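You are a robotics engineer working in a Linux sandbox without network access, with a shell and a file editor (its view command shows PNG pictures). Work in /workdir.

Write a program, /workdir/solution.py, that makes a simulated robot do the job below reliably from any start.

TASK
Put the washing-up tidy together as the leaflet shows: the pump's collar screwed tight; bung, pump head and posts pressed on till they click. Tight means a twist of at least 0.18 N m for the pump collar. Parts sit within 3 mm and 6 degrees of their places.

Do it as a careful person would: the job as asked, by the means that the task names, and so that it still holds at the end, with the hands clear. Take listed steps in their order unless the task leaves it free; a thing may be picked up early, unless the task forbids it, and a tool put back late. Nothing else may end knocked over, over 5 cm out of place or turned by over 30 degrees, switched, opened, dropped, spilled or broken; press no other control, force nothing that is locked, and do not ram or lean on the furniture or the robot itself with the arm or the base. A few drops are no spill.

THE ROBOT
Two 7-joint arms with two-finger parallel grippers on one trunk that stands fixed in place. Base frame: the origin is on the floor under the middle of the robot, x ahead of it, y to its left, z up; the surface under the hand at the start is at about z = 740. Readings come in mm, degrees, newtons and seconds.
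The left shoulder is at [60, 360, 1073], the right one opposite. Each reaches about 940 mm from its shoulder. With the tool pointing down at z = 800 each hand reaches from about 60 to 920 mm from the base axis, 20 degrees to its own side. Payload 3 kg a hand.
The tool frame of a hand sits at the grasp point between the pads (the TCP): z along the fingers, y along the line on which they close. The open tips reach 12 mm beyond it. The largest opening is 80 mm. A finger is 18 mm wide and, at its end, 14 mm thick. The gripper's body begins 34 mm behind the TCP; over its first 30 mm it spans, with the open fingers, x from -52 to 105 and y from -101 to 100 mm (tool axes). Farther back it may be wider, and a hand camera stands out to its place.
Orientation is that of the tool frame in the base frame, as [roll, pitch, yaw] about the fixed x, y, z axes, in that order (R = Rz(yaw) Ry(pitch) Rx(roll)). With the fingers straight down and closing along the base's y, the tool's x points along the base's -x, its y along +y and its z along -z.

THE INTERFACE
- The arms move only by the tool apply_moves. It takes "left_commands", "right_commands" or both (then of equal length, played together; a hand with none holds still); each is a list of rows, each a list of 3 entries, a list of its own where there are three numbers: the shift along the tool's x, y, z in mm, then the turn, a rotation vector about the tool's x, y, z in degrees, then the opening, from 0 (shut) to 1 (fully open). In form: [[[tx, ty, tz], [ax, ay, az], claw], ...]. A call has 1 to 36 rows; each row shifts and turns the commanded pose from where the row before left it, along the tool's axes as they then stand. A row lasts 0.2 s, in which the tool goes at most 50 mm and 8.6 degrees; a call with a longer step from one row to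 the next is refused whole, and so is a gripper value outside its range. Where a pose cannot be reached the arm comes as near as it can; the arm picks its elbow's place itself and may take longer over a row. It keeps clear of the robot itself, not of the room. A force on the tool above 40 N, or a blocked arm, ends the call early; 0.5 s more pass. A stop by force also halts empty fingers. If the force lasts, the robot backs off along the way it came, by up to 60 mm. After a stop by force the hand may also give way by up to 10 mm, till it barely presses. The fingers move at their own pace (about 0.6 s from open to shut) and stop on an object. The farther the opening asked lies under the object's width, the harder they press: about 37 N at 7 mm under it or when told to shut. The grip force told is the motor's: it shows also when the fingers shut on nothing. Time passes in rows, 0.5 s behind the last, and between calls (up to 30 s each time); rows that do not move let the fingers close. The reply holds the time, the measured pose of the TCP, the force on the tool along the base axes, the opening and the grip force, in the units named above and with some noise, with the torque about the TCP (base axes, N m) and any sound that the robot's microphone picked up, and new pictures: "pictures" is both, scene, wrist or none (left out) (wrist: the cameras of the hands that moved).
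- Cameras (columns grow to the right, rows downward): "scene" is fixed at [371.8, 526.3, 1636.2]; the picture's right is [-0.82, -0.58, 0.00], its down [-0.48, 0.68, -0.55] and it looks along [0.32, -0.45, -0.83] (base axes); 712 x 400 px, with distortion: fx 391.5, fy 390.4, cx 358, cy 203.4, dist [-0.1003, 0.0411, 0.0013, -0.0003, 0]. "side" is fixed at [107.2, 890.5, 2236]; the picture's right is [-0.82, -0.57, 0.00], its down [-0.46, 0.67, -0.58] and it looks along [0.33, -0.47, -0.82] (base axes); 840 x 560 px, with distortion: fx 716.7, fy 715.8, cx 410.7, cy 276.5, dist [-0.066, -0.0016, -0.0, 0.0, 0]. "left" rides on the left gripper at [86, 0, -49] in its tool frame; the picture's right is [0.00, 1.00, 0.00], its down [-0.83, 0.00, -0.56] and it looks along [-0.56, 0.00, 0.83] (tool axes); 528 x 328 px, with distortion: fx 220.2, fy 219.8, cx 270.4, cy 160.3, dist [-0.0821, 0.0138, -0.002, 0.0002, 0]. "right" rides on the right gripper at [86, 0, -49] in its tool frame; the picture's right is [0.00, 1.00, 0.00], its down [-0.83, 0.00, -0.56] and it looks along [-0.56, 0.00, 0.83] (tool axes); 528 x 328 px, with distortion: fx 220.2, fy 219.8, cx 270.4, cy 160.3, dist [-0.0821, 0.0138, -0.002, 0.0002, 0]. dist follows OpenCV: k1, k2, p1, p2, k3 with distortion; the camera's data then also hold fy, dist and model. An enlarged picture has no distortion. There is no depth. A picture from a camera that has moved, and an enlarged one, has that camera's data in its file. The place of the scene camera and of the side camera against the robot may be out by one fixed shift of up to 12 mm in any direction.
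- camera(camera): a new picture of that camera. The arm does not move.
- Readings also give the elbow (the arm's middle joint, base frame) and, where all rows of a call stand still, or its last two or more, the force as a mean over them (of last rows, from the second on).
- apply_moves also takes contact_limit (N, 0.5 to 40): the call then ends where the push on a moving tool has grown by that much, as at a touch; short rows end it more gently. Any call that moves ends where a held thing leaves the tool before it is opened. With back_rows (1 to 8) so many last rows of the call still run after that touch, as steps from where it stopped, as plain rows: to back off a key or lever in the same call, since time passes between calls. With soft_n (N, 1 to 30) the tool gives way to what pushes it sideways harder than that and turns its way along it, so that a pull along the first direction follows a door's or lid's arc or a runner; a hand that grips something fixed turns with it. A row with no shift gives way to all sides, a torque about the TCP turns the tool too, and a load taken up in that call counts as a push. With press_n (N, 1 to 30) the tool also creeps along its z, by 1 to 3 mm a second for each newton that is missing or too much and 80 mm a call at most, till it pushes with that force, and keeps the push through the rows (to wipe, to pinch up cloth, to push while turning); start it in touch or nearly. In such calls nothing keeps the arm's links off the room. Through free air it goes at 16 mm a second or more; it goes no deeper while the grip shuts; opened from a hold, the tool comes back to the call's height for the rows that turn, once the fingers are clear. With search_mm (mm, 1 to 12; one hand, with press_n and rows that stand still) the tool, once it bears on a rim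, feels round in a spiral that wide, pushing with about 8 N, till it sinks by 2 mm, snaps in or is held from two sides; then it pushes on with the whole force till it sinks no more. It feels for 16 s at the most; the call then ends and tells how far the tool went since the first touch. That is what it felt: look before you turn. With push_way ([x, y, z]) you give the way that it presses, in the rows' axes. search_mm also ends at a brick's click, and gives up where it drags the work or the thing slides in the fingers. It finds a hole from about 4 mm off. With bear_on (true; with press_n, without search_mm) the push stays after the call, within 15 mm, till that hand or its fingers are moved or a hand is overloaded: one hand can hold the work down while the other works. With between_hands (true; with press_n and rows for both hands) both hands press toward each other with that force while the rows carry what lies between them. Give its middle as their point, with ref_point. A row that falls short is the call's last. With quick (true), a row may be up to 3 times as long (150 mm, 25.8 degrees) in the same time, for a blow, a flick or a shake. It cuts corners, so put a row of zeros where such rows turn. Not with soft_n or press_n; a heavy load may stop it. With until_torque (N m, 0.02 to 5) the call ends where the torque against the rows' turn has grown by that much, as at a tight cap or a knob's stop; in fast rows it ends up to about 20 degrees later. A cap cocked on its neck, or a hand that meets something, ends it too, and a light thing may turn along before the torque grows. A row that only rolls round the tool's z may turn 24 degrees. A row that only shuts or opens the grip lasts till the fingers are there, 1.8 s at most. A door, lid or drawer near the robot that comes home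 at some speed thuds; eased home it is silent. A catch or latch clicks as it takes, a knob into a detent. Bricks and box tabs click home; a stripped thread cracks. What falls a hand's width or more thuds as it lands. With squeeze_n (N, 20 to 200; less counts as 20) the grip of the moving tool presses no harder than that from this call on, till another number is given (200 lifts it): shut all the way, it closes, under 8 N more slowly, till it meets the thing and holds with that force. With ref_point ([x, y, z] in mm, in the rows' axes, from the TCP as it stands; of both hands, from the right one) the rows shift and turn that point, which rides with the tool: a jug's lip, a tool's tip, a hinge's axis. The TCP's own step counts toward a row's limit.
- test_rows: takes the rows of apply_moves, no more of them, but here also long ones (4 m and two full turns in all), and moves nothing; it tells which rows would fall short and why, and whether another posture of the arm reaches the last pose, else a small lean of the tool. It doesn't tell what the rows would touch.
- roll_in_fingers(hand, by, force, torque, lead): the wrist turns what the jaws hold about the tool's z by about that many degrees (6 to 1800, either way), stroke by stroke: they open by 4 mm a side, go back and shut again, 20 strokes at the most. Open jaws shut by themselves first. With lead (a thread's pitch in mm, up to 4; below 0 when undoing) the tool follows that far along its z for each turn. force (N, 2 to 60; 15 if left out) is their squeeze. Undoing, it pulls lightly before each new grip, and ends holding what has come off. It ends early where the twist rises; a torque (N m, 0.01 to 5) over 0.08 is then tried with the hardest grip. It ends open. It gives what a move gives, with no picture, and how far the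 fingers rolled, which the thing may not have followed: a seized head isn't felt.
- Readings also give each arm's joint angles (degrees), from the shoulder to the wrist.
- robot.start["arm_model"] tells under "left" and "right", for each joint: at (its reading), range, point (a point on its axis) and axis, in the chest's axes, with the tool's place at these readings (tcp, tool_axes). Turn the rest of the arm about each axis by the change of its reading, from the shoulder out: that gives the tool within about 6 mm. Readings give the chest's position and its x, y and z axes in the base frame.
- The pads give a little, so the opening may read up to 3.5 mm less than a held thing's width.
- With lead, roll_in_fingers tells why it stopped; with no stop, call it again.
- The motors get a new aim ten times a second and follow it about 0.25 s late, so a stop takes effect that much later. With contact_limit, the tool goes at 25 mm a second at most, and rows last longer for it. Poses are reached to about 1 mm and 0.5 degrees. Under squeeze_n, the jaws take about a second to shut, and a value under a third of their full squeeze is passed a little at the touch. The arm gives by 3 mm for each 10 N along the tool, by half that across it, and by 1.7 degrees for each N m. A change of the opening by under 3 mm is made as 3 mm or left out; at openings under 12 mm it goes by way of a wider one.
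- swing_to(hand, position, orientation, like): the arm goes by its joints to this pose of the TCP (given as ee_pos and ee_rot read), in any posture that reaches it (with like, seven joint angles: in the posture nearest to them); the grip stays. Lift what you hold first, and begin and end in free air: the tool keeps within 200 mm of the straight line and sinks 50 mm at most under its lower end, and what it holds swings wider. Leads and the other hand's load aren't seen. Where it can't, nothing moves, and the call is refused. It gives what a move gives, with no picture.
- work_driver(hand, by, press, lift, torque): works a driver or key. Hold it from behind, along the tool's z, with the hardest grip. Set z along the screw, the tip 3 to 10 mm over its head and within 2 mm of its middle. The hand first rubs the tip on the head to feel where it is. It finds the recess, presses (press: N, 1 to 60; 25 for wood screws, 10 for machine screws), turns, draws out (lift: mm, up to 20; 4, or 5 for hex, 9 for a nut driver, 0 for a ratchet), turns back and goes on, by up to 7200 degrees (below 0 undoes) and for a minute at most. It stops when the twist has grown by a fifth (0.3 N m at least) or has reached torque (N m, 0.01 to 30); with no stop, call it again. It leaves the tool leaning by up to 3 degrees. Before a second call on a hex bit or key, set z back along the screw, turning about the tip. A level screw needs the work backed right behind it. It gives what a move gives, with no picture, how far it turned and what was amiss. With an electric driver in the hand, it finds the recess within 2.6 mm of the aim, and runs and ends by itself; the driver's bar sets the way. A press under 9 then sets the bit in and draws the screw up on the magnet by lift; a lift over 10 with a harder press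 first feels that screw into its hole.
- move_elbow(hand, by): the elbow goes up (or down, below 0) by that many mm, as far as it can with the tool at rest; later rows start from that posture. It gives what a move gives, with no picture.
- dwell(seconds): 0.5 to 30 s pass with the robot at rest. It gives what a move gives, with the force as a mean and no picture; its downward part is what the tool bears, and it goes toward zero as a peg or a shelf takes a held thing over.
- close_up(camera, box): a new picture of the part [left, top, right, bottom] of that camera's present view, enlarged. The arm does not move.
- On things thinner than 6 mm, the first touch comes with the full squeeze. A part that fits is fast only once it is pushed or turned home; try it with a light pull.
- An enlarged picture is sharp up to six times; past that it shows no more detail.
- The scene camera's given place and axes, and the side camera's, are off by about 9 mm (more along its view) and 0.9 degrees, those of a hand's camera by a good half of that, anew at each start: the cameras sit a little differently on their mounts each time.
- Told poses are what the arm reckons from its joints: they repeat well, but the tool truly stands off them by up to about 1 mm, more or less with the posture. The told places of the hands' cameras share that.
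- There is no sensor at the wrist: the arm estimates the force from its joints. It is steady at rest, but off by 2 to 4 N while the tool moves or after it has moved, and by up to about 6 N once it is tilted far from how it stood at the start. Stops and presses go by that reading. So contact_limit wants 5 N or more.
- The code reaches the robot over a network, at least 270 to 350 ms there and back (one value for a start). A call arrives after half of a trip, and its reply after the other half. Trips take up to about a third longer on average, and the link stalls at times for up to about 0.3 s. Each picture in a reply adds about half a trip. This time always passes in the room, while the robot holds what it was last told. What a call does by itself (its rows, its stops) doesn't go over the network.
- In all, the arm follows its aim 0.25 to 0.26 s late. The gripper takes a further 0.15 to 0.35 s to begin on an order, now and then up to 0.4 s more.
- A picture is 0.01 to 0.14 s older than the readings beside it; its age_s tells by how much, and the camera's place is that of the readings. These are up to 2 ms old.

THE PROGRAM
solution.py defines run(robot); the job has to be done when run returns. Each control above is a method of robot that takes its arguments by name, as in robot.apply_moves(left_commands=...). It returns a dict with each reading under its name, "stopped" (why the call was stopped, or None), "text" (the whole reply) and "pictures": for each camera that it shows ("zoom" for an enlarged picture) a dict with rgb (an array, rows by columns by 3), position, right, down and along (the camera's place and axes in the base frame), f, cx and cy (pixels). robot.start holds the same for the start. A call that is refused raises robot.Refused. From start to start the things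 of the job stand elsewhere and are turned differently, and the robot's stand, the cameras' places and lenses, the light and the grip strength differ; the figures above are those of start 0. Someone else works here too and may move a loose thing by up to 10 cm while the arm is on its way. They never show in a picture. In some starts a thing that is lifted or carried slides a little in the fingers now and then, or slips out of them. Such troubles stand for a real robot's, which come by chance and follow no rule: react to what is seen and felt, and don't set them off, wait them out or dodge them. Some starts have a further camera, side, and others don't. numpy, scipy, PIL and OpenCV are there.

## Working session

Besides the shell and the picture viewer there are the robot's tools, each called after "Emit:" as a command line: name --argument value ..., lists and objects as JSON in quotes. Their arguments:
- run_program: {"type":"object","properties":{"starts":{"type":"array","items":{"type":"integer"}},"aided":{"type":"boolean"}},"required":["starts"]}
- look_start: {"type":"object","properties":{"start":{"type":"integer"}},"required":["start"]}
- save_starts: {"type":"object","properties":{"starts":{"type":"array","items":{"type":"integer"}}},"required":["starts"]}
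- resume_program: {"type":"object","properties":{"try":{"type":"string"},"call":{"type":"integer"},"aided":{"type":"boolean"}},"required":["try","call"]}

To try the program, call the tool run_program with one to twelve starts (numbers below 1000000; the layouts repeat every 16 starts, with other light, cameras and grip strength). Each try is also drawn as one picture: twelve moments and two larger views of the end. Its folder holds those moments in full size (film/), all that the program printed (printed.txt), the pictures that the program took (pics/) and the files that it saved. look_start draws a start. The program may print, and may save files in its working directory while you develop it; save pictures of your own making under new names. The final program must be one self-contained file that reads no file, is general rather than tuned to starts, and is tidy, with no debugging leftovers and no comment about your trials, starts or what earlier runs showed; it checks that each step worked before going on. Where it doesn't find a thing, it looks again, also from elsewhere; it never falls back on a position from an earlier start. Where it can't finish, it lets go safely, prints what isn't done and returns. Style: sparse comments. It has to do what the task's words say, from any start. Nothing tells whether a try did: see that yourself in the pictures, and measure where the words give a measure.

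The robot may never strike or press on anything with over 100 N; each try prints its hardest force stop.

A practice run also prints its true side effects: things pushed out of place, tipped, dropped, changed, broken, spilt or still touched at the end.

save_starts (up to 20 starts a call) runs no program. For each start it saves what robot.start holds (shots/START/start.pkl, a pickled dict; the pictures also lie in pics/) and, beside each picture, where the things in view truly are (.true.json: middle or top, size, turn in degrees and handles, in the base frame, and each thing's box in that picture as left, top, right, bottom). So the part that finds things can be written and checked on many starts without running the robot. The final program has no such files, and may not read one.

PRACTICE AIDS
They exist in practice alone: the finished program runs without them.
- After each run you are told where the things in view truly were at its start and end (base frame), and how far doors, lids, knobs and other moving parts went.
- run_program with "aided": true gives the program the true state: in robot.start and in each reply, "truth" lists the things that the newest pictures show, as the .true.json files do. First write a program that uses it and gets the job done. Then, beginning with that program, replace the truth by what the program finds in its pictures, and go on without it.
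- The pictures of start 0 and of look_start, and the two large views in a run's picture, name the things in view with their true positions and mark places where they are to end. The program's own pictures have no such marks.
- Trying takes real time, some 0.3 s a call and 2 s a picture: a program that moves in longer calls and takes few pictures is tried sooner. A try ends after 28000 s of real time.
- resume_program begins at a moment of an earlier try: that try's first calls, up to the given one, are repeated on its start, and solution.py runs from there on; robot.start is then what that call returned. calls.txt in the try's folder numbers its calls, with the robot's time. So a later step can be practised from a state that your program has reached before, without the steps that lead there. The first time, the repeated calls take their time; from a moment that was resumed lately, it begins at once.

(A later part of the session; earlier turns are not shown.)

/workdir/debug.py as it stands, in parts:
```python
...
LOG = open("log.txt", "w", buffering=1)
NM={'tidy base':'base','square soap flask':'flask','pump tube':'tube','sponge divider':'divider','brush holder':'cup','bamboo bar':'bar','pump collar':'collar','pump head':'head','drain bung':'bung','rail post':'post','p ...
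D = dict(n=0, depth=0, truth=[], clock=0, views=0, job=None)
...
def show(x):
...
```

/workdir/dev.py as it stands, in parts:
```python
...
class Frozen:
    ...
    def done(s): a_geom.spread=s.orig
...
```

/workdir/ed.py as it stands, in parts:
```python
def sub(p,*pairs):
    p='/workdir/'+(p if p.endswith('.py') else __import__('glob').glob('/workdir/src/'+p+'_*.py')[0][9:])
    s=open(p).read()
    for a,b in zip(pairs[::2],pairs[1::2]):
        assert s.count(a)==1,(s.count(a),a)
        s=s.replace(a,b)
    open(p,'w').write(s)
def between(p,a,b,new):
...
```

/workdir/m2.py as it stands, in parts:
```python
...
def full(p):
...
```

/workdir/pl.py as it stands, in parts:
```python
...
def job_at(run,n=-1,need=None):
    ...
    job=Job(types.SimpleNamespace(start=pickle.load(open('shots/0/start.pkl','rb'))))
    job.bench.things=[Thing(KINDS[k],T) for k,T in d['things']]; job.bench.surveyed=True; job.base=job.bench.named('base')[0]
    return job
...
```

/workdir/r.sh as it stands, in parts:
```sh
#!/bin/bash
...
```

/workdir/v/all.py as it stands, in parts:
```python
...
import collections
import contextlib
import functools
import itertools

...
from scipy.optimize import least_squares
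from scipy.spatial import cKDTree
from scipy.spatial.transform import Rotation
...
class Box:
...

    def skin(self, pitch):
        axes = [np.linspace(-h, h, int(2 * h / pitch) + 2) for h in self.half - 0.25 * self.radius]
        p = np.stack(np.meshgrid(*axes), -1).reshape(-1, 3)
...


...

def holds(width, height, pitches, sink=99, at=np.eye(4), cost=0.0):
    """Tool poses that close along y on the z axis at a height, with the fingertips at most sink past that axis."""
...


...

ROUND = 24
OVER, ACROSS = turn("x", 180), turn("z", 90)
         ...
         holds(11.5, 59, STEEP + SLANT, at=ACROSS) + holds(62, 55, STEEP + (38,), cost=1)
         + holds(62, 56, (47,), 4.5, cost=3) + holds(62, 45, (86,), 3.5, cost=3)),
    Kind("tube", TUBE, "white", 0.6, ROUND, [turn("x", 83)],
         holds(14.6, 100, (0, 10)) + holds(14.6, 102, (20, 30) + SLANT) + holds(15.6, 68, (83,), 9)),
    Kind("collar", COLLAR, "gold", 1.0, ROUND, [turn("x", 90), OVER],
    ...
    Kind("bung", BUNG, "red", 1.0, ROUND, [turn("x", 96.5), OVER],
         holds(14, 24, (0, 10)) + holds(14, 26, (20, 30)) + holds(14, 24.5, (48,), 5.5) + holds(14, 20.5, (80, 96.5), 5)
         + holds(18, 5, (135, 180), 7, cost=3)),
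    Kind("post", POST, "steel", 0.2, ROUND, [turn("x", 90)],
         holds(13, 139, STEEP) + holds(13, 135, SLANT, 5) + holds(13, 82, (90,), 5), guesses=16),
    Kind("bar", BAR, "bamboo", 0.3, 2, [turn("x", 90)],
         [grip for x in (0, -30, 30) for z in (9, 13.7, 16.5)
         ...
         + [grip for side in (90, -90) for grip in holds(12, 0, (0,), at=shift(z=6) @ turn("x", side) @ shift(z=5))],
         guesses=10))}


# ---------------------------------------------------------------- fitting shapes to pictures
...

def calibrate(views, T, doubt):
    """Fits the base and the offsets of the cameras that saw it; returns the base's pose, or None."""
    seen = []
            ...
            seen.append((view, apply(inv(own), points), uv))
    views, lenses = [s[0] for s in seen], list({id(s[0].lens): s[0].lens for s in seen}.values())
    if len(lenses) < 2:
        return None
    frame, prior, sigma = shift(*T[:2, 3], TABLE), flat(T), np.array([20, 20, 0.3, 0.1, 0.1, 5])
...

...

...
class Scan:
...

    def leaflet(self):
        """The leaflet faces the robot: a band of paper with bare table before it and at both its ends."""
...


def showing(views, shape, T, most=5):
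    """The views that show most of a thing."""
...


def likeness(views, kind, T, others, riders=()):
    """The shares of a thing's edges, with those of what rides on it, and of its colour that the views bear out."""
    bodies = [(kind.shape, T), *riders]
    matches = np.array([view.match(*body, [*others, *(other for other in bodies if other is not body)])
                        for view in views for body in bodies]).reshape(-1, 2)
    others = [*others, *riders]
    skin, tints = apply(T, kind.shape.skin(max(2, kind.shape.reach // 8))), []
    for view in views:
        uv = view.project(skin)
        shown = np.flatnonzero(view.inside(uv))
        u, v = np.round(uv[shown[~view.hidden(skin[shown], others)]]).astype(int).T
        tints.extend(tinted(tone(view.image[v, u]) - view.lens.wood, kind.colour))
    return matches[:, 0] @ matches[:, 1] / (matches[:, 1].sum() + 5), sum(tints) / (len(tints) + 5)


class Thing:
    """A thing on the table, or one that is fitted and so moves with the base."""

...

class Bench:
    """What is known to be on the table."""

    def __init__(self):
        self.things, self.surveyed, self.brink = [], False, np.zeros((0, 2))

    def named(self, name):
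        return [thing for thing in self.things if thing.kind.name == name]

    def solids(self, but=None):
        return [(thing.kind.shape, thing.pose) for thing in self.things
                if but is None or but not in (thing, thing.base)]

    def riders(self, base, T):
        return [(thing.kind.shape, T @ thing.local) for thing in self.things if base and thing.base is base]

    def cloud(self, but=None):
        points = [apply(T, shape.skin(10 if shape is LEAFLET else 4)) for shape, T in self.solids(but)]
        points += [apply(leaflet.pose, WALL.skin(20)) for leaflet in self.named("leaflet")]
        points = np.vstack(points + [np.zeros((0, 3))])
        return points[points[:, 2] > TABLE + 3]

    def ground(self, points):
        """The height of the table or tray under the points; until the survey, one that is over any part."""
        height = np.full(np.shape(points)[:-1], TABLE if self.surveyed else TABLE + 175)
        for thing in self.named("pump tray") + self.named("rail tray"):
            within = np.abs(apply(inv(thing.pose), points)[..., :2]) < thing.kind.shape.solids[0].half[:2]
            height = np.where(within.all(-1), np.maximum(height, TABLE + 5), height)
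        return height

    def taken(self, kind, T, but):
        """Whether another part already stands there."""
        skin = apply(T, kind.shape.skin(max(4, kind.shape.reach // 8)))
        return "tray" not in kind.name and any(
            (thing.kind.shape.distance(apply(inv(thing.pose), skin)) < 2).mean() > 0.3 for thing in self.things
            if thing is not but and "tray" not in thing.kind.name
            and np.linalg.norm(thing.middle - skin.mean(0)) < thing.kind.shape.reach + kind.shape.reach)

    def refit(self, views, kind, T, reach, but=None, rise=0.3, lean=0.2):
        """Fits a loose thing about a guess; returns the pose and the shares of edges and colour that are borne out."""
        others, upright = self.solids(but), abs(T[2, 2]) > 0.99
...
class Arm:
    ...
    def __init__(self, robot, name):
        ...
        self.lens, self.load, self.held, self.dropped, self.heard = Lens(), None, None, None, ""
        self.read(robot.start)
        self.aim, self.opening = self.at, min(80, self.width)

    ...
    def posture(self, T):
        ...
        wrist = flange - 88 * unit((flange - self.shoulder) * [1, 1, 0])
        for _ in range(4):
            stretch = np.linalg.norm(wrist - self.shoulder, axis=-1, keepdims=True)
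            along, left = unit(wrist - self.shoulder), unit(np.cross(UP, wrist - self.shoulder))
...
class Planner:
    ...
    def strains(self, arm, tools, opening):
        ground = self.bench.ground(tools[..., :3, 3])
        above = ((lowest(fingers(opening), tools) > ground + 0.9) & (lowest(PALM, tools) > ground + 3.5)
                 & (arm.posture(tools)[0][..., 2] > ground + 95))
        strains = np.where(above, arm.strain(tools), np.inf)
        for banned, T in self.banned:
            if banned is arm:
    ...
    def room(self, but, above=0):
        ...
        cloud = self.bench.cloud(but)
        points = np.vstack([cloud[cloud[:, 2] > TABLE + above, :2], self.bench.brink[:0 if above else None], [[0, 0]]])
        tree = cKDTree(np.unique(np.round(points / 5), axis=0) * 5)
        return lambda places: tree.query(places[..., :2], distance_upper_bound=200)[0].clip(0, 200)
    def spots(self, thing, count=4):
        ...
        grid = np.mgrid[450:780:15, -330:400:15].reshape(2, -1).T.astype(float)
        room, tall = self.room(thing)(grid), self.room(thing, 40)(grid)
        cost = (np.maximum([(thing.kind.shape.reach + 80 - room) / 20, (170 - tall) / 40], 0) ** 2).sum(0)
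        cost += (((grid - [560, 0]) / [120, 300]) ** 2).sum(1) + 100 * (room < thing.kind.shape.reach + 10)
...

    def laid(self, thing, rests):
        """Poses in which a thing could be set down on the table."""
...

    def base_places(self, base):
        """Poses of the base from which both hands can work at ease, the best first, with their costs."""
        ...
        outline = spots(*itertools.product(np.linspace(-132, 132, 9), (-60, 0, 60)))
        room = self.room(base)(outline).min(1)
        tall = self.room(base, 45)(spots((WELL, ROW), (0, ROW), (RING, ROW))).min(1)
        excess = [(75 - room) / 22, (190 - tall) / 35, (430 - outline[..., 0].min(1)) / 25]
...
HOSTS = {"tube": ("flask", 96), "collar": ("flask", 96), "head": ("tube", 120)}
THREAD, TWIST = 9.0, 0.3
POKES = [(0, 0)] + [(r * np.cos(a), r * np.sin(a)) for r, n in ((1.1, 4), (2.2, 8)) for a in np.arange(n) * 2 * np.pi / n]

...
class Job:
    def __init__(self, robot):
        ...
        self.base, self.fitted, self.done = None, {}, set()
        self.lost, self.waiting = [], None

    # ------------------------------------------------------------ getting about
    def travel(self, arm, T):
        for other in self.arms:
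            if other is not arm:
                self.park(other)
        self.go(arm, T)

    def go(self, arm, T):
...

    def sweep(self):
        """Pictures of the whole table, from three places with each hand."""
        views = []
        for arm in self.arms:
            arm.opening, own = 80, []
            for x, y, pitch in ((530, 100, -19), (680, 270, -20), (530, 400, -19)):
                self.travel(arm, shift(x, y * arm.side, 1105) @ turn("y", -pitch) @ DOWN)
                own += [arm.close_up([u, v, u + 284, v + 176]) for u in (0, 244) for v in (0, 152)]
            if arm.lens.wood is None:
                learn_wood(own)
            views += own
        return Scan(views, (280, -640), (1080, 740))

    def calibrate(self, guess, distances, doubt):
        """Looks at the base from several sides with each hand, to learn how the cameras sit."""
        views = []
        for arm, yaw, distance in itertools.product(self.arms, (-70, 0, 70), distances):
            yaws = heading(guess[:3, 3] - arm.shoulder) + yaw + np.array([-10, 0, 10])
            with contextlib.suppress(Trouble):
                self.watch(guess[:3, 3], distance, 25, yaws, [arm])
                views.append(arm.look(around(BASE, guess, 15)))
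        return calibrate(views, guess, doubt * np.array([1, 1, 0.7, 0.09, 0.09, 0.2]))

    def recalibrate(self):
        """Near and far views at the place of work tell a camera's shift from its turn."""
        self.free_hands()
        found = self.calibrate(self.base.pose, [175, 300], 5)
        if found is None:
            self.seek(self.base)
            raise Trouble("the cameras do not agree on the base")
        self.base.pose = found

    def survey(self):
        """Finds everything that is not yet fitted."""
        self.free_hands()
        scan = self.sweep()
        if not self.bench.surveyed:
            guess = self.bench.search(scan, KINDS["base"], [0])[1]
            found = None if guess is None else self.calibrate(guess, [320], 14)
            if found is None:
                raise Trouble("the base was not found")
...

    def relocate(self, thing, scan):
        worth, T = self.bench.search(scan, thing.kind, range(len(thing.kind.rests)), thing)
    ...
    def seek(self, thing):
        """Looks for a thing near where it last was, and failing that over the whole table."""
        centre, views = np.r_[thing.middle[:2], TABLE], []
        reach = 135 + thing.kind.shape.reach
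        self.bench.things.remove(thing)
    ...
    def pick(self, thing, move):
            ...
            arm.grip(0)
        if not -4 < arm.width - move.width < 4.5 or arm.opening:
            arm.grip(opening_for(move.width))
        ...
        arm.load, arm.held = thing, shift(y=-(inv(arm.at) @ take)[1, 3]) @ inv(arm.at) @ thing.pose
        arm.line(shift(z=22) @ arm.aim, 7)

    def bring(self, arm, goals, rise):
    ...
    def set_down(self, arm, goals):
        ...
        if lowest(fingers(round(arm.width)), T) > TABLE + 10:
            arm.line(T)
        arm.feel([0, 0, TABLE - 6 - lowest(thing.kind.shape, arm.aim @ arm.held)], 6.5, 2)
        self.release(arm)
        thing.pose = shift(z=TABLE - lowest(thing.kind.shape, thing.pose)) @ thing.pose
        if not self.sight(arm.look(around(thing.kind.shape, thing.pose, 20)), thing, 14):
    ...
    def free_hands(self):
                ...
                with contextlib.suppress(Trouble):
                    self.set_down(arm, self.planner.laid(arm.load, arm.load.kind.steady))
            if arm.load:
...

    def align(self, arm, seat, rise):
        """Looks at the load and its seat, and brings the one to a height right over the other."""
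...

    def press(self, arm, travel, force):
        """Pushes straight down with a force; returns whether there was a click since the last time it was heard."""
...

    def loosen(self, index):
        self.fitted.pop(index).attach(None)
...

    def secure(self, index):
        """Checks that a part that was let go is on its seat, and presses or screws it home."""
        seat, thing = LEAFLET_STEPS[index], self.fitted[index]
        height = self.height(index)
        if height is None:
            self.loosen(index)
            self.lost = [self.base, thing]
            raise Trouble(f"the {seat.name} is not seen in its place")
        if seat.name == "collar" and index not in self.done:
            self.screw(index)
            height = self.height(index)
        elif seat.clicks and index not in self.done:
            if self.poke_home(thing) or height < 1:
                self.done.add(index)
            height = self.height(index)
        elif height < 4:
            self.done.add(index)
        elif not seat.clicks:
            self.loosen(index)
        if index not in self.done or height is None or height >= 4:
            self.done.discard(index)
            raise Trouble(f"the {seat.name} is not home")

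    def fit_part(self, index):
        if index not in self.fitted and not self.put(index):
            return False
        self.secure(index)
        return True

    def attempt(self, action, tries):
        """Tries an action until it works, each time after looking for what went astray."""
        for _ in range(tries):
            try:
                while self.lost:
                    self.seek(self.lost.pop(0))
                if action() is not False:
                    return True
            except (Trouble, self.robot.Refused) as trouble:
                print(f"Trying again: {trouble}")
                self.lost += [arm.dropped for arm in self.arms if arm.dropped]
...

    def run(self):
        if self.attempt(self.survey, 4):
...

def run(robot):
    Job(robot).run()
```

View /workdir/v/a.png

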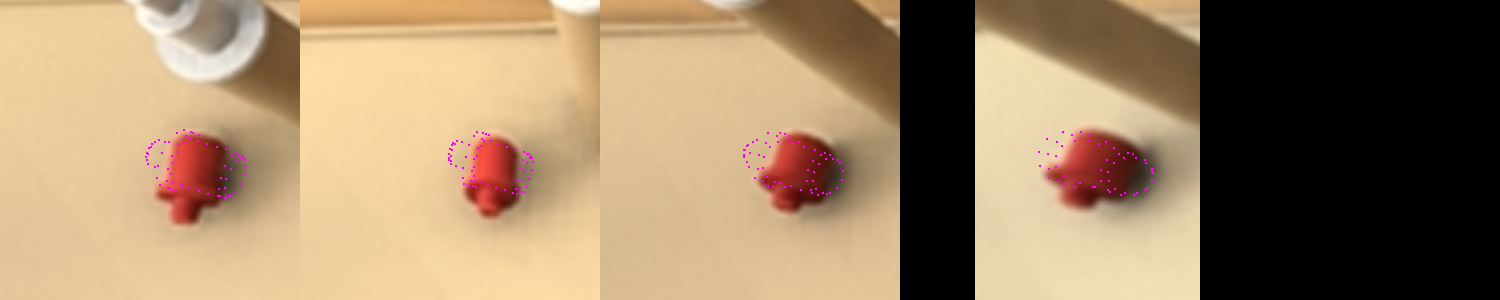

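```bash
cd /workdir && cp -r src /tmp/src_015 && python3 - <<'E'
from ed import sub,between
sub('a',"import contextlib\n","import contextlib\nimport copy\n","from scipy.spatial import cKDTree","from scipy.spatial import ConvexHull, cKDTree",
"""    def skin(self, pitch):
        if pitch not in self.skins:""","""    def carrying(self, riders):
        \"\"\"One shape made of this one and of others at poses in its frame.\"\"\"
        solids = list(self.solids)
        for shape, T in riders:
            for solid in shape.solids:
                solids.append(copy.copy(solid))
                solids[-1].frame = T @ solid.frame
        return Shape(*solids) if riders else self

    def skin(self, pitch):
        if pitch not in self.skins:""")
between('b','def holds(','ROUND = 24','''def reach_past(pitch):
    """How far the fingertips reach past the TCP along a line at this angle to the fingers."""
    return 12.3 * abs(np.cos(np.radians(pitch))) + 9.3 * abs(np.sin(np.radians(pitch)))


def holds(width, height, pitches, sink=99, at=np.eye(4), cost=0.0):
    """Tool poses that close along y on the z axis at a height, with the fingertips at most sink past that axis."""
    found = []
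    for pitch in {sign * p for p in pitches for sign in (1, -1)}:
        back = max(0, reach_past(90 - pitch) - sink) * np.sign(pitch)
        found.append((at @ shift(-back, 0, height) @ turn("y", -pitch) @ DOWN, width, cost))
    return found


def resting(shape, R):
    """A shape's pose when it lies turned by R with its middle over the origin."""
    x, y, _ = apply(R, shape.middle)
    return shift(-x, -y, -apply(R, shape.corners)[:, 2].min()) @ R


def pinches(shape, R):
    """Holds from every side on a small thing that lies turned by R."""
    found, rest = [], resting(shape, R)
    for yaw, pitch in itertools.product(range(0, 360, 15), (0, 22, -22, 42)):
        across = apply(turn("z", -yaw) @ rest, shape.corners)[:, 1]
        at = turn("z", yaw) @ shift(0, (across.max() + across.min()) / 2, 2.2 + reach_past(pitch))
        found.append((inv(rest) @ at @ turn("y", pitch) @ DOWN, np.ptp(across), 1 + abs(np.sin(np.radians(2 * yaw)))))
    return found


class Kind:
    """A sort of thing: how it looks, which turns leave it the same, how it may lie and where it can be held."""

    def __init__(self, name, shape, colour, vivid, fold, lies=(), grips=(), guesses=4, laid=None):
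        self.name, self.shape, self.colour, self.vivid, self.fold = name, shape, colour, vivid, fold
        self.twins = np.array([turn("z", 360 * k / fold) for k in range(fold)])
        self.rests = [resting(shape, R) for R in (np.eye(4), *lies)]
        self.laid = self.rests if laid is None else [resting(shape, R) for R in laid]
        self.grips, self.guesses = grips, guesses
        self.thinnest = min((width for _, width, _ in grips), default=0)

    def yaws(self, rest):
        span = 360 / self.fold if abs(self.rests[rest][2, 2]) > 0.99 else 360
        radius = np.hypot(*apply(self.rests[rest], self.shape.corners)[:, :2].T).max()
        return spread(np.radians(span) * max(radius, 22), 11) * span

    def at_rest(self, T):
        return any(abs(angle(T[:3, 2], UP) - angle(rest[:3, 2], UP)) < 1.5 for rest in self.rests)

    def nearest(self, goal, T):
        """The goal, turned about its z as near to T as the symmetry allows."""
        yaw = heading((inv(goal) @ T)[:, 0])
        return goal @ turn("z", yaw if self.fold == ROUND else yaw - wrap(yaw, 360 / self.fold))


''')
sub('b',"""holds(62, 45, (86,), 3.5, cost=3)),""","""holds(62, 45, (86,), 3.5, cost=3), laid=[turn("y", 86)]),""",
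"""holds(15.6, 68, (83,), 9)),""","""holds(15.6, 68, (83,), 9),
         laid=[turn("x", 83)]),""",
"""holds(14, 24.5, (48,), 5.5) + holds(14, 20.5, (80, 96.5), 5)
         + holds(18, 5, (135, 180), 7, cost=3)),""","""holds(14, 24.5, (48,), 5.5)
         + holds(18, 5, (135, 180), 7, cost=3) + pinches(BUNG, turn("x", 96.5)),
         guesses=6, laid=[turn("x", 96.5), turn("x", 118)]),""",
"""holds(13, 82, (90,), 5), guesses=16),""","""holds(13, 82, (90,), 5),
         guesses=16, laid=[turn("x", 90)]),""")

between('d','    def leaflet(self):','def showing','''    def places(self, cells):
        return self.low + self.CELL * (np.array(cells) - self.BORDER)

    def table(self):
        """The lines that bound the table, as rows of an outward normal and an offset."""
        wood = cv2.morphologyEx(np.uint8(self.layer("wood", 0) > 0.35), cv2.MORPH_OPEN, np.ones((9, 9)))
        return ConvexHull(self.places(np.argwhere(wood))).equations

    def leaflet(self):
        """The leaflet faces the robot: a band of paper with bare table before it and at both its ends."""
        paper, wood = self.layer("white", 0), self.layer("wood", 0)
        ends = cv2.blur(wood, (12, 8))
        bare = np.roll(cv2.blur(wood, (136, 6)), 4, 0) + 0.4 * sum(np.roll(ends, (-4, s), (0, 1)) for s in (78, -78))
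        score = np.roll(cv2.blur(paper, (136, 12)), -7, 0) * bare
        return shift(*self.places(np.unravel_index(score.argmax(), score.shape)) + [96, 0], TABLE) @ turn("z", -90)


''')
between('d','def likeness(','class Thing','''def likeness(views, kind, T, others, riders=()):
    """The shares of a thing's edges, with those of what rides on it, and of its colour that the views bear out."""
    whole = kind.shape.carrying(riders)
    matches = np.array([view.match(whole, T, others) for view in views]).reshape(-1, 2)
    others = [*others, *((shape, T @ local) for shape, local in riders)]
    skin, tints = apply(T, kind.shape.skin(max(2, kind.shape.reach // 8))), []
    for view in views:
        uv = view.project(skin)
        shown = np.flatnonzero(view.inside(uv))
        u, v = np.round(uv[shown[~view.hidden(skin[shown], others)]]).astype(int).T
        tints.extend(tinted(tone(view.image[v, u]) - view.lens.wood, kind.colour))
    return matches[:, 0] @ matches[:, 1] / (matches[:, 1].sum() + 5), sum(tints) / (len(tints) + 5)


''')
between('d','class Bench:',None,'''class Bench:
    """What is known to be on the table."""

    def __init__(self):
        self.things, self.sides = [], None

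    @property
    def level(self):
        """The table's height; until the table has been surveyed, one that is over any part."""
        return TABLE + 175 * (self.sides is None)

    def named(self, *names):
        return [thing for thing in self.things if thing.kind.name in names]

    def solids(self, but=None):
        return [(thing.kind.shape, thing.pose) for thing in self.things
                if but is None or but not in (thing, thing.base)]

    def riders(self, base):
        return [(thing.kind.shape, thing.local) for thing in self.things if base and thing.base is base]

    def cloud(self, but=None):
        points = [apply(T, shape.skin(10 if shape is LEAFLET else 4)) for shape, T in self.solids(but)]
        points += [apply(leaflet.pose, WALL.skin(20)) for leaflet in self.named("leaflet")]
        points = np.vstack(points + [np.zeros((0, 3))])
        return points[points[:, 2] > TABLE + 3]

    def ground(self, points, inset=0.0, but=None):
        """The height of the table, a tray's floor or the base's floor under the points."""
        height = np.full(np.shape(points)[:-1], self.level)
        for thing in self.named("pump tray", "rail tray", "base"):
            half = thing.kind.shape.solids[0].half
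            within = (np.abs(apply(inv(thing.pose), points)[..., :2]) < half[:2] - inset).all(-1)
            height = np.where(within & (thing is not but), np.maximum(height, TABLE + 2 * half[2]), height)
        return height

    def margin(self, points):
        """How far points lie inside the table's edges."""
        return -(points[..., :2] @ self.sides[:, :2].T + self.sides[:, 2]).max(-1)

    def vacant(self, kind, T, but):
        """Whether a thing could be there: on the table, not on the leaflet, and not where another part stands."""
        skin, middle = apply(T, kind.shape.skin(max(4, kind.shape.reach // 8))), apply(T, kind.shape.middle)
        if self.sides is not None and self.margin(middle) < 5:
            return False
        for thing in self.things:
            if thing.kind.name == "leaflet":
                x, y, _ = apply(inv(thing.pose), middle)
                if y > 98 or (abs(x) < 215 and y > -101):
                    return False
            elif (thing is not but and thing.kind not in TRAYS and kind not in TRAYS
                  and np.linalg.norm(thing.middle - middle) < thing.kind.shape.reach + kind.shape.reach
                  and (thing.kind.shape.distance(apply(inv(thing.pose), skin)) < 2).mean() > 0.45):
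                return False
        return True

    def refit(self, views, kind, T, reach, but=None, settle=False):
        """Fits a thing about a guess; returns the pose and the shares of edges and colour that are borne out.

        With settle, its height is unknown at first, and it is then put on what lies under it."""
        others, riders, upright = self.solids(but), self.riders(but), abs(T[2, 2]) > 0.9
        shape, slab = kind.shape.carrying(riders), kind in TRAYS or kind.name == "base"
        rise, lean = (0.3, 0.2) if kind.at_rest(T) else (2, 6)
        if settle:
            rise, lean = 7, 5 if kind.name == "bar" or not upright else lean
        yaw = 0.1 if kind.fold == ROUND and upright else min(20, 60 * reach / kind.shape.reach)
        T = fit(views, shape, T, [reach, reach, rise, lean, lean, yaw], others)
        corners = apply(T, kind.shape.corners)
        above = (corners[:, 2] - (TABLE if slab else self.ground(corners, 4))).min()
        if settle and (above < 2.5 or slab):
            T = shift(z=-above) @ T
            T = polish(views, shape, T, shift(*apply(T, shape.middle)), T, np.array([2, 2, 0.01, 0.01, 0.01, 2]), others)
        if slab:
            T = flat(T)
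        elif kind.fold == ROUND and not upright:
            T = T @ turn("z", heading(T[:3, :3].T @ np.cross(UP, T[:3, 2])))
        return T, *likeness(views, kind, T, others, riders)

    def search(self, scan, kind, rests, but=None):
        """The worth and the pose of the guess that the scan's views bear out best; the pose may be None."""
        def tried(T, reach):
            T, edges, colour = self.refit(showing(scan.views, kind.shape, T), kind, T, reach, but, settle=True)
            return (edges + 0.5 * min(colour, 0.6)) * (colour > 0.25 and self.vacant(kind, T, but)), edges, T

        slab = kind in TRAYS or kind.name == "base"
        guesses = (T if slab else shift(z=self.ground(apply(T, kind.shape.middle)) - TABLE - 3) @ T
                   for T in scan.guesses(kind, rests) if self.vacant(kind, T, but))
        found = [tried(T, 10) for T in itertools.islice(guesses, kind.guesses * len(rests))]
        found += [tried(T, 6) for _, _, T in sorted(found, key=lambda one: -one[0])[:3]]
        least = 0.3 if kind in TRAYS or self.sides is None else 0.48
        return max([(worth, T) for worth, edges, T in found if worth and edges > least],
                   key=lambda one: one[0], default=(0, None))
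''')
sub('b',"         guesses=10))}\n",'         guesses=10))}\nTRAYS = KINDS["pump tray"], KINDS["rail tray"]\n')

sub('e',"""        self.read(robot.start)
""","""        self.offers = 0
        self.read(robot.start)
""")
sub('f',"""        ground = self.bench.ground(tools[..., :3, 3])
        above = ((lowest(fingers(opening), tools) > ground + 0.9) & (lowest(PALM, tools) > ground + 3.5)
                 & (arm.posture(tools)[0][..., 2] > ground + 95))
        strains = np.where(above, arm.strain(tools), np.inf)
""","""        strains = np.full(tools.shape[:-2], np.inf)
        above = (tools[..., 2, 2] < -0.4) & (lowest(PALM, tools) > self.bench.level + 3.5)
        if above.any():
            T = tools[above]
            clear = lowest(fingers(opening), T) > self.bench.ground(T[:, :3, 3]) + 0.9
            strains[above] = np.where(clear & (arm.posture(T)[0][:, 2] > self.bench.level + 95), arm.strain(T), np.inf)
""",
"""        points = np.vstack([cloud[cloud[:, 2] > TABLE + above, :2], self.bench.brink[:0 if above else None], [[0, 0]]])
""","""        points = np.vstack([cloud[cloud[:, 2] > TABLE + above, :2], [[0, 0]]])
""",
"""        room, tall = self.room(thing)(grid), self.room(thing, 40)(grid)
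""","""        room, tall = np.minimum(self.room(thing)(grid), self.bench.margin(grid)), self.room(thing, 40)(grid)
""",
"""        room = self.room(base)(outline).min(1)
""","""        room = np.minimum(self.room(base)(outline), self.bench.margin(outline)).min(1)
""")
between('f','    def laid(self','    def base_places','''    def laid(self, thing):
        """Poses in which a thing could be set down on the table."""
        return [shift(*spot, TABLE) @ turn("z", yaw) @ rest for spot in self.spots(thing) for rest in thing.kind.laid
                for yaw in range(0, 360 if rest[2, 2] < 0.99 else max(30, 360 // thing.kind.fold), 30)]

    def promise(self, thing, poses, goals):
        """For each pose, a bound on the cost of taking the thing from there to a goal."""
        kind, bounds = thing.kind, np.full(len(poses), np.inf)
        for arm, (grip, width, cost) in itertools.product(self.arms, kind.grips):
            cost += self.strains(arm, np.array(goals)[:, None] @ (kind.twins @ grip), opening_for(width)).min()
            if cost < np.inf:
                takes = np.array(poses)[:, None] @ (kind.twins @ grip)
                bounds = np.minimum(bounds, cost + self.strains(arm, takes, opening_for(width)).min(1))
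        return bounds

    def fitting(self, thing, goals):
        """The next move toward a goal, and whether it ends there; otherwise it sets the thing down to be taken anew."""
        direct = self.move(thing, thing.pose, goals)
        if direct and direct.cost < 16:
            return direct, True
        poses = self.laid(thing)
        if not poses or not self.move(thing, thing.pose, poses):
            return direct, True
        limit, found = direct.cost - 4 if direct else np.inf, None
        bounds = self.promise(thing, poses, goals)
        for tried, k in enumerate(np.argsort(bounds)[:40]):
            if bounds[k] >= limit or (found and tried > 8):
                break
            second = self.move(thing, poses[k], goals, limit)
            first = second and self.move(thing, thing.pose, [poses[k]], 2 * (limit - second.cost))
            if first:
                limit, found = first.cost / 2 + second.cost, first
        for gain in (0.4, -0.3):
            nearer = [T for T in poses if T[2, 2] > thing.pose[2, 2] + gain]
            if nearer and not (found or direct):
                found = self.move(thing, thing.pose, nearer)
        return (found, False) if found else (direct, True)

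''')

sub('g',"""        for other in self.arms:
            if other is not arm:
                self.park(other)
        self.go(arm, T)
""","""        self.make_way(arm)
        self.go(arm, T)

    def make_way(self, arm):
        for other in self.arms:
            if other is not arm:
                self.park(other)
""",
"""        self.lost, self.waiting = [], None
""","""        self.lost, self.sweeps = [], 0
""",
"""THREAD, TWIST = 9.0, 0.3
""","""THREAD, TWIST, LEAN = 9.0, 0.3, 10.0
""")
between('g','    def sweep(self):','    def relocate','''    def sweep(self):
        """Pictures of the whole table, from three places with each hand, and from others each time."""
        views, aside = [], (0, 45, -45)[self.sweeps % 3]
        self.sweeps += 1
        for arm in self.arms:
            arm.opening, own = 0 if arm.load else 80, []
            for x, y, pitch in ((530, 100, 19), (680, 270, 20), (530, 400, 19)):
                self.travel(arm, shift(x - abs(aside), (y + aside) * arm.side, 1105) @ turn("y", pitch) @ DOWN)
                load = [(arm.load.kind.shape, arm.at @ arm.held)] if arm.load else []
                own += [arm.close_up([u, v, u + 284, v + 176], load) for u in (0, 244) for v in (0, 152)]
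            if arm.lens.wood is None:
                learn_wood(own)
            views += own
        return views

    def calibrate(self, guess, distances, doubt):
        """Looks at the base from several sides with each hand, to learn how the cameras sit."""
        views = []
        for arm, yaw, distance in itertools.product(self.arms, (-70, 0, 70), distances):
            yaws = heading(guess[:3, 3] - arm.shoulder) + yaw + np.array([-10, 0, 10])
            with contextlib.suppress(Trouble):
                self.watch(guess[:3, 3], distance, 25, yaws, [arm])
                views.append(arm.look(around(BASE, guess, 15)))
        return calibrate(views, guess, doubt * np.array([1, 1, 0.7, 0.09, 0.09, 0.2]), 1 + len(distances))

    def recalibrate(self):
        """Near and far views at the place of work tell a camera's shift from its turn."""
        self.free_hands()
        found = self.calibrate(self.base.pose, [175, 300], 5)
        if found is None:
            self.lost.append(self.base)
            raise Trouble("the cameras do not agree on the base")
        self.base.pose = found

    def survey(self):
        """Finds everything that is neither fitted nor held."""
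        views = self.sweep()
        if self.base is None:
            guess = self.bench.search(Scan(views, *TABLE_AREA), KINDS["base"], [0])[1]
            found = None if guess is None else self.calibrate(guess, [320], 14)
            if found is None:
                raise Trouble("the base was not found")
            self.base = Thing(KINDS["base"], found)
        scan = Scan(views, *TABLE_AREA)
        self.bench.sides, self.lost = scan.table(), []
        self.bench.things = [self.base, *self.fitted.values()]
        if self.sweeps > 1:
            self.relocate(self.base, scan)
        self.bench.things += [arm.load for arm in self.arms if arm.load and arm.load is not self.base]
        guess = scan.leaflet()
        T, edges, _ = self.bench.refit(showing(views, LEAFLET, guess), KINDS["leaflet"], guess, 20)
        self.bench.things.append(Thing(KINDS["leaflet"], T if edges > 0.5 else guess))
        for kind in list(KINDS.values())[2:]:
            for _ in range(len(self.bench.named(kind.name)), 2 if kind.name in ("divider", "post") else 1):
                usual = 2 if kind.name == "bung" else 1
                worth, T = self.bench.search(scan, kind, range(usual))
                if worth < 0.85 and len(kind.rests) > usual:
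                    rival, other = self.bench.search(scan, kind, range(usual, len(kind.rests)))
                    T = other if rival > worth + 0.08 else T
                if T is not None:
                    self.bench.things.append(Thing(kind, T))

''')
sub('g',"POKES = [","TABLE_AREA = (250, -640), (1080, 740)\nPOKES = [",
"""        centre, views = np.r_[thing.middle[:2], TABLE], []
""","""        if thing not in self.bench.things:
            return
        centre, views = np.r_[thing.middle[:2], TABLE], []
""",
"""        if not -4 < arm.width - move.width < 4.5 or arm.opening:""","""        if not thing.kind.thinnest - 4 < arm.width < move.width + 4.5 or arm.opening:""",
"""        arm.line(shift(z=22) @ arm.aim, 7)
""","""        arm.offers = 0
        arm.line(shift(z=22) @ arm.aim, 7)
""",
"""        for _ in range(4):
            T = self.planner.best(arm, shift(z=1) @ tools""","""        self.make_way(arm)
        for _ in range(4):
            T = self.planner.best(arm, shift(z=1) @ tools""",
"self.planner.laid(arm.load, arm.load.kind.steady)","self.planner.laid(arm.load)")
between('g','    def align(self','    def press(','''    def goals(self, seat, slanted):
        """The hand's camera keeps a slanted hold from standing the bung quite upright, so it first goes in leaning."""
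        goal = self.goal(seat)
        if seat.name == "bung" and slanted:
            return [shift(z=3) @ goal @ turn("z", yaw) @ turn("y", LEAN) for yaw in range(0, 360, 15)]
        return [goal]

    def align(self, arm, seat, lean):
        """Looks at the load and its seat, and brings the one right over the other."""
        mouth = shift(z=seat.entry) @ self.goal(seat)
        view = self.inspect(arm, apply(mouth, list(itertools.product((-45, 45), (-45, 45), (-20, 0)))))
        host = self.bench.named(HOSTS[seat.name][0])[0] if seat.name in HOSTS else self.base
        if not self.sight(view, host, 7 if host is self.base else 5):
            self.lost.append(self.base)
            raise Trouble(f"the {host.kind.name} is not where it was")
        T = shift(z=seat.entry + 3) @ arm.load.kind.nearest(self.goal(seat) @ lean, arm.load.pose) @ inv(arm.held)
        arm.line(shift(z=max(0, arm.aim[2, 3] - T[2, 3])) @ T, 10)
        arm.feel([0, 0, T[2, 3] - arm.aim[2, 3] - 0.01], 8)
        return T

    def insert(self, arm, seat):
        """Lowers the load into its seat, feeling round for the way in where it meets a rim."""
        def left():
            return (arm.at @ arm.held)[2, 3] - self.goal(seat)[2, 3]

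        goal = self.bring(arm, self.goals(seat, arm.held[2, 2] > -0.78), seat.entry + 12)
        lean = pose((inv(self.goal(seat)) @ goal)[:3, :3], 0)
        for k, poke in enumerate([(0, 0), *POKES]):
            if k in (0, 1, 6):
                T = self.align(arm, seat, lean)
            else:
                arm.line(shift(*poke) @ T, 10)
            arm.trim(shift(*poke) @ T)
            arm.feel([0, 0, -left() - 4], 11, 4 if seat.entry > 20 else 2)
            if left() < (seat.entry - min(3, seat.entry / 4) if seat.clicks else 2.5):
                return lean[2, 2] > 0.999
            arm.line(shift(z=seat.entry + 3 - left()) @ arm.aim, 10)
        raise Trouble(f"the {seat.name} does not go into its place")

''')
between('g','''        arm.line(T)
        arm.trim(T)
        arm.grip(0)
        rest = arm.twist''','    def loosen','''        arm.line(T @ turn("z", -6))
        arm.line(T)
        arm.trim(shift(*T[:3, 3] - arm.at[:3, 3]) @ arm.at)
        arm.play([arm.aim @ turn("z", 1.5)] * 3)
        free = arm.twist
        arm.grip(0)
        for _ in range(8):
            arm.play([arm.aim @ turn("z", 1.5)] * 3)
            if arm.twist - free > TWIST:
                break
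        if arm.twist - free > 0.8 * TWIST:
            self.done.add(index)
        collar.pose = shift(z=seated - 19 - collar.pose[2, 3]) @ collar.pose
        self.release(arm)

    def clear_round(self, thing):
        """Sets aside the nearest part that stands in the hand's way; returns whether there was one."""
        others = [other for other in self.bench.named("flask", "cup", "collar", "head", "bung", "bar")
                  if other is not thing and other.base is None]
        skin = apply(thing.pose, thing.kind.shape.skin(4))
        gaps = [clearance(other.kind.shape, other.pose, skin, 110) for other in others]
        for k in np.argsort(gaps)[:np.count_nonzero(np.array(gaps) < 110)]:
            poses = [T for T in self.planner.laid(others[k]) if abs(T[2, 2] - others[k].pose[2, 2]) < 0.2]
            move = poses and self.planner.move(others[k], others[k].pose, poses)
            if move:
                self.pick(others[k], move)
                self.set_down(move.arm, [move.put])
                return True
        return False

    def fetch(self, seat):
        """Takes up a part; returns the arm, or None where a thing was only set down elsewhere."""
        self.free_hands()
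        loose = [thing for thing in self.bench.named(seat.name) if thing.base is None]
        if not loose:
            self.survey()
            raise Trouble(f"the {seat.name} was not found")
        plans = [(thing, *self.planner.fitting(thing, self.goals(seat, thing.pose[2, 2] < 0.7))) for thing in loose]
        plans = [plan for plan in plans if plan[1]]
        if not plans:
            if not self.clear_round(loose[0]):
                self.lost += loose
            raise Trouble(f"the {seat.name} lay where neither hand could take it")
        thing, move, direct = min(plans, key=lambda plan: plan[1].cost + 20 * (not plan[2]))
        self.pick(thing, move)
        if direct:
            return move.arm
        self.set_down(move.arm, [move.put])
        return None

    def put(self, index):
        """Takes a part to its seat and lets go of it; returns whether it stands there as it should."""
        seat = LEAFLET_STEPS[index]
        holding = [arm for arm in self.arms if arm.load and arm.load.kind.name == seat.name and arm.offers < 3]
        arm = holding[0] if holding else self.fetch(seat)
        if not arm:
            return False
        thing, arm.heard = arm.load, ""
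        arm.offers += 1
        upright = self.insert(arm, seat)
        if upright and seat.clicks:
            self.press(arm, 6, 28)
        if seat.clicks and "snap" in arm.heard:
            self.done.add(index)
        self.release(arm)
        if upright or index in self.done:
            thing.attach(self.base)
            self.fitted[index] = thing
        elif not self.sight(arm.look(around(thing.kind.shape, thing.pose, 15)), thing, 4):
            self.lost.append(thing)
        return index in self.fitted

''')
between('g','    def secure(','    def fit_part','''    def secure(self, index):
        """Checks that a part that was let go is on its seat, and presses or screws it home."""
        seat, thing = LEAFLET_STEPS[index], self.fitted[index]
        height, fast = self.height(index), seat.clicks or seat.name == "collar"
        if height is None and index in self.done:
            return
        if height is None or (height >= 4 and not fast):
            self.loosen(index)
            self.lost += [self.base, thing] * (height is None)
            raise Trouble(f"the {seat.name} is not seen in its place")
        if fast and index not in self.done:
            if seat.name == "collar":
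                self.screw(index)
            elif self.poke_home(thing) or height < 1:
                self.done.add(index)
            height = self.height(index) or 0
        if height >= 4 or (fast and index not in self.done):
            self.done.discard(index)
            raise Trouble(f"the {seat.name} is not home")
        self.done.add(index)
        thing.pose = shift(z=-height) @ thing.pose

    def review(self):
        """Looks the tidy over from both sides; a part that merely stands in it and is gone counts as loose again."""
        views, centre = [], apply(self.base.pose, [0, 0, 80])
        whole = BASE.carrying(self.bench.riders(self.base))
        for side in (90, 270):
            arm = self.watch(centre, 300, 35, heading(self.base.pose[:, 0]) + side + np.arange(-40, 41, 20))
            views.append(arm.look(around(whole, self.base.pose, 10)))
            if not self.sight(views[-1], self.base, 7):
                self.lost.append(self.base)
                raise Trouble("the base is not where it was")
        for index, thing in list(self.fitted.items()):
            matches = [view.match(thing.kind.shape, thing.pose, self.bench.solids(thing)) for view in views]
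            seen = [share for share, count in matches if count > 25]
            if thing.kind.name in ("divider", "cup", "bar") and seen and max(seen) < 0.3:
                self.done.discard(index)

''')
between('g','    def run(self):','def run(robot)','''    def assemble(self):
        for index in range(len(LEAFLET_STEPS)):
            if index not in self.done and not self.attempt(functools.partial(self.fit_part, index), 12):
                return False
        return True

    def run(self):
        if self.attempt(self.survey, 4):
            self.attempt(self.centre_base, 4)
            self.attempt(self.recalibrate, 2)
            if self.assemble():
                self.attempt(self.review, 2)
                self.assemble()
        self.let_go()
        undone = [seat.name for index, seat in enumerate(LEAFLET_STEPS) if index not in self.done]
        print(f"Not done: {', '.join(undone)}." if undone else "The tidy is assembled.")


''')
sub('c','''def calibrate(views, T, doubt):
    """Fits the base and the offsets of the cameras that saw it; returns the base's pose, or None."""''','''def calibrate(views, T, doubt, least):
    """Fits the base and the offsets of both cameras, from the least count of views each; returns its pose, or None."""''',
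"""    views, lenses = [s[0] for s in seen], list({id(s[0].lens): s[0].lens for s in seen}.values())
    if len(lenses) < 2:
""","""    views = [view for view, _, _ in seen]
    lenses = [lens for lens, count in collections.Counter(view.lens for view in views).items() if count >= least]
    if len(lenses) < 2:
""")
sub('pl.py',"job.bench.surveyed=True;","job.bench.sides=np.array([[-1,0,340],[1,0,-1100],[0,1,-600],[0,-1,-520.]]);")
E
cat > t14.py <<'E'
# replays the first survey of runs with the final calibration
from pl import *
def replay(run):
    V,L=views(run); vs=[V[k] for k in range(1,25)]
    for h in L: L[h].offset=[v.d['offset'] for v in V.values() if v.d['hand']==h and v.n>30][0]
    truth={}
    for v in vs:
        for t in v.d['truth']:
            if t['name'] in NM: truth[t['name'],tuple(np.round(np.array(t['centre'])/10))]=t
    job=job_at(run,31); job.sweep=lambda:vs; job.sweeps=1; t0=time.time(); job.survey(); out=[]
    for t in truth.values():
        c=job.bench.named(NM[t['name']]); 
        if not c: out.append('MISSING '+t['name']); continue
        d=min([np.array(t['centre'])-th.middle for th in c],key=np.linalg.norm)
        out.append('%s %.0f'%(NM[t['name']],np.linalg.norm(d))+(' %s'%np.round(d) if np.linalg.norm(d)>5 and t['name']!='tidy leaflet' else ''))
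    g=np.mgrid[200:1200:5,-700:800:5].reshape(2,-1).T; g=g[job.bench.margin(g)>0]
    print(run,'%.0fs'%(time.time()-t0),', '.join(sorted(out)),'| table',g.min(0),g.max(0),show(job.bench.named('leaflet')[0]))
    pickle.dump([(t.kind.name,t.pose) for t in job.bench.things],open(f'v/bench_{run}.pkl','wb'))
for run in sys.argv[1:]: replay(run)
E
(./r.sh t14.py 015_start16 015_start19 015_start24 & ./r.sh t14.py 015_start17 015_start20 015_start18; wait)
```

```text
015_start17 26s bar 1, base 1, bung 1, collar 1, cup 1, divider 1, divider 1, flask 1, head 1, leaflet 19, post 1, post 1, pump tray 3, rail tray 1, tube 1 | table [ 295 -525] [1070  665] leaflet<973.1 -126.6 740.0 t0.0 y-91.9>
015_start16 27s bar 203 [-196.   55.   -7.], base 2, bung 2, collar 2, cup 1, divider 1, divider 2, flask 4, head 2, post 2, post 2, pump tray 2, rail tray 2, tube 3 | table [ 345 -480] [1070  705] leaflet<1029.1 -51.2 740.0 t0.0 y-90.4>
015_start19 25s bar 1, base 1, bung 1, collar 1, cup 0, divider 1, divider 1, flask 1, head 1, leaflet 26, post 1, post 2, pump tray 3, rail tray 1, tube 1 | table [ 345 -630] [1070  555] leaflet<1016.6 -224.4 740.0 t0.0 y-89.8>
015_start20 30s MISSING drain bung, bar 2, base 1, collar 3, cup 4, divider 1, divider 5 [5. 1. 1.], flask 4, head 3, leaflet 25, post 3, post 4, pump tray 2, rail tray 6 [ 4.  4. -0.], tube 5 | table [ 270 -435] [1035  735] leaflet<927.1 -19.7 740.0 t0.0 y-90.5>
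015_start24 27s bar 1, base 1, bung 1, collar 2, cup 1, divider 1, divider 1, flask 2, head 1, leaflet 24, post 1, post 1, pump tray 2, rail tray 1, tube 1 | table [ 270 -630] [1035  565] leaflet<918.0 -224.9 740.0 t0.0 y-90.1>
015_start18 30s bar 1, base 1, bung 1, collar 2, cup 2, divider 3, divider 3, flask 2, head 1, leaflet 22, post 2, post 3, pump tray 2, rail tray 2, tube 3 | table [ 270 -430] [1030  735] leaflet<926.8 23.0 740.0 t0.0 y-90.7>
```

```bash
cd /workdir && cat > t13.py <<'E'
from pl import *
ims=[]
for run,name,rests,cnt in (('015_start20','bung',[0,1],12),('015_start16','bar',[0],10)):
    V,L=views(run); vs=[V[k] for k in range(1,25)]
    for h in L: L[h].offset=[v.d['offset'] for v in V.values() if v.d['hand']==h and v.n>30][0]
    print({h:L[h].offset for h in L},{h:[v.d['offset'] for v in V.values() if v.d['hand']==h][-1] for h in L})
    job=job_at(run,31); b=job.bench; b.things=[Thing(KINDS[k],T) for k,T in pickle.load(open(f'v/bench_{run}.pkl','rb')) if k!=name]
    scan=Scan(vs,*TABLE_AREA); kind=KINDS[name]
    t=[t for v in vs for t in v.d['truth'] if NM.get(t['name'])==name][0]; print(t['centre'],t['yaw'],t['tilt'])
    Tt=shift(*t['centre'][:2],745 if name=='bung' else 740)@turn('z',t['yaw']+90*(name=='bung'))@kind.rests[rests[-1]]
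    for T in [Tt]+list(itertools.islice(scan.guesses(kind,rests),cnt)):
        sv=showing(vs,kind.shape,T); r=b.refit(sv,kind,T,10,None,True)
        print(show(T),b.vacant(kind,T,None),[v.n for v in sv],show(r[0]),np.round(r[1:],2), np.round([v.match(kind.shape,r[0],b.solids())[0] for v in sv],2))
        if T is Tt:
            for v in (sv*4)[:4]:
                s=4 if name=='bung' else 1.3
                im=overlay(v,[(kind.shape,r[0])],s,others=b.solids()); u=((v.size-1-v.project(r[0][:3,3]))*s).astype(int).clip(0,np.array(im.shape[1::-1])); im=np.pad(im,((150,150),(150,150),(0,0)))
                ims.append(im[u[1]:u[1]+300,u[0]:u[0]+300])
    del V,vs,scan
sheet(ims,4)
E
./r.sh t13.py
```

```text
{'left': array([-1.92,  2.4 , -6.3 , -0.3 , -0.22,  0.01]), 'right': array([-0.04, -1.49,  0.8 , -0.08,  0.21,  0.07])} {'left': array([-3.47,  3.25, -6.44, -0.2 ,  0.02, -0.25]), 'right': array([ 0.03, -1.56,  0.47, -0.07,  0.04, -0.16])}
[696.0, 495.0, 754.0] -1.0 96
<683.1 495.2 755.1 t83.5 y89.0> True [7, 12, 4, 16] <685.1 493.0 755.1 t83.7 y87.1> [0.46 0.6 ] [0.55 0.58 0.36 0.35]
<700.1 500.5 753.1 t83.5 y-13.8> True [7, 12, 4, 16] <706.1 506.1 755.0 t84.0 y-15.9> [0.33 0.49] [0.32 0.37 0.25 0.42]
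<709.0 495.6 753.1 t83.5 y-69.2> True [7, 12, 4, 16] <712.8 494.1 755.1 t83.3 y-71.2> [0.3  0.56] [0.29 0.32 0.34 0.28]
<696.9 497.5 753.1 t83.5 y13.8> True [7, 12, 4, 16] <690.7 501.3 755.0 t84.2 y20.8> [0.27 0.49] [0.26 0.33 0.28 0.25]
<700.0 481.1 753.1 t83.5 y180.0> True [7, 12, 4, 16] <704.5 479.3 755.1 t83.1 y-166.0> [0.31 0.57] [0.32 0.3  0.28 0.33]
<689.4 483.7 753.1 t83.5 y124.6> True [7, 12, 4, 16] <686.3 489.2 755.2 t82.9 y102.9> [0.4  0.62] [0.46 0.42 0.31 0.43]
<712.8 492.4 753.1 t83.5 y-96.9> True [7, 12, 4, 16] <713.4 493.1 755.2 t82.9 y-80.3> [0.34 0.57] [0.24 0.45 0.31 0.39]
<685.0 495.6 753.1 t83.5 y69.2> True [7, 12, 4, 16] <685.8 493.9 755.0 t84.1 y82.6> [0.44 0.6 ] [0.5  0.52 0.33 0.43]
<697.0 491.0 743.0 t0.0 y7.5> True [7, 12, 4, 16] <701.9 490.4 745.0 t0.0 y7.5> [0.19 0.58] [0.36 0.15 0.15 0.12]
<703.0 485.6 753.1 t83.5 y-152.3> True [7, 12, 4, 16] <711.6 484.3 755.1 t83.3 y-141.4> [0.18 0.5 ] [0.19 0.23 0.14 0.15]
<710.6 480.7 753.1 t83.5 y-124.6> True [7, 12, 4, 16] <711.2 486.3 755.1 t83.4 y-123.2> [0.29 0.56] [0.27 0.3  0.27 0.34]
<901.0 630.6 753.1 t83.5 y69.2> False [8, 4, 12] <901.4 625.8 750.1 t83.5 y72.2> [0.07 0.  ] [0.   0.   0.08]
<905.6 624.7 753.1 t83.5 y-124.6> False [8, 4] <907.2 623.9 753.5 t83.5 y-124.5> [0.29 0.  ] [0.26 0.37]
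{'left': array([-6.74,  2.79, -1.78,  0.16, -0.23,  0.47]), 'right': array([ 2.16,  2.95,  2.63,  0.06,  0.13, -0.16])} {'left': array([-1.93,  2.77, -0.88, -0.05, -0.15,  0.38]), 'right': array([-1.88,  0.97,  1.11, -0.05, -0.07, -0.24])}
[725.0, -43.0, 746.0] 2.0 0
<725.0 -43.0 740.0 t0.0 y2.0> True [16, 2, 10, 19, 15] <726.4 -42.1 740.5 t0.3 y1.9> [0.83 0.65] [0.98 0.8  0.86 0.68 0.71]
<910.0 44.0 743.0 t0.0 y87.4> True [6, 20, 4, 2, 16] <922.9 44.4 744.6 t3.0 y87.6> [0.6  0.18] [0.5  0.53 0.4  0.8  0.71]
<919.0 11.0 743.0 t0.0 y92.6> True [6, 20, 16, 4, 14] <923.4 14.9 743.8 t3.1 y91.1> [0.53 0.26] [0.55 0.38 0.69 0.39 0.53]
<904.0 -19.0 743.0 t0.0 y92.6> True [20, 16, 6, 14, 4] <919.8 -14.7 748.8 t1.8 y89.5> [0.59 0.25] [0.45 0.66 0.79 0.47 0.48]
<904.0 -49.0 743.0 t0.0 y92.6> True [20, 6, 16, 14, 4] <917.7 -43.0 750.9 t3.0 y90.0> [0.61 0.26] [0.47 0.81 0.66 0.59 0.43]
<904.0 -97.0 743.0 t0.0 y87.4> True [20, 16, 14, 6, 2] <919.3 -98.4 748.4 t2.2 y89.2> [0.71 0.26] [0.38 0.81 0.79 0.81 0.77]
<904.0 -139.0 743.0 t0.0 y87.4> True [6, 20, 18, 16, 14] <919.2 -134.8 748.4 t2.4 y88.1> [0.55 0.32] [0.7  0.22 0.41 0.69 0.69]
<919.0 74.0 743.0 t0.0 y92.6> True [6, 20, 4, 2, 16] <923.8 69.8 743.3 t4.1 y90.9> [0.55 0.24] [0.44 0.46 0.37 0.77 0.68]
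<919.0 -166.0 743.0 t0.0 y87.4> True [6, 20, 18, 16, 14] <921.1 -163.9 740.3 t0.7 y86.0> [0.58 0.5 ] [0.55 0.51 0.66 0.72 0.62]
<1054.0 584.0 743.0 t0.0 y87.4> True [12, 8, 4] <1056.5 586.7 744.6 t2.2 y90.6> [0.53 0.33] [0.58 0.54 0.42]
<919.0 -199.0 743.0 t0.0 y87.4> True [14, 6, 10, 20, 18] <919.2 -197.5 745.1 t2.8 y87.3> [0.35 0.4 ] [0.42 0.32 0.35 0.34 0.36]
```

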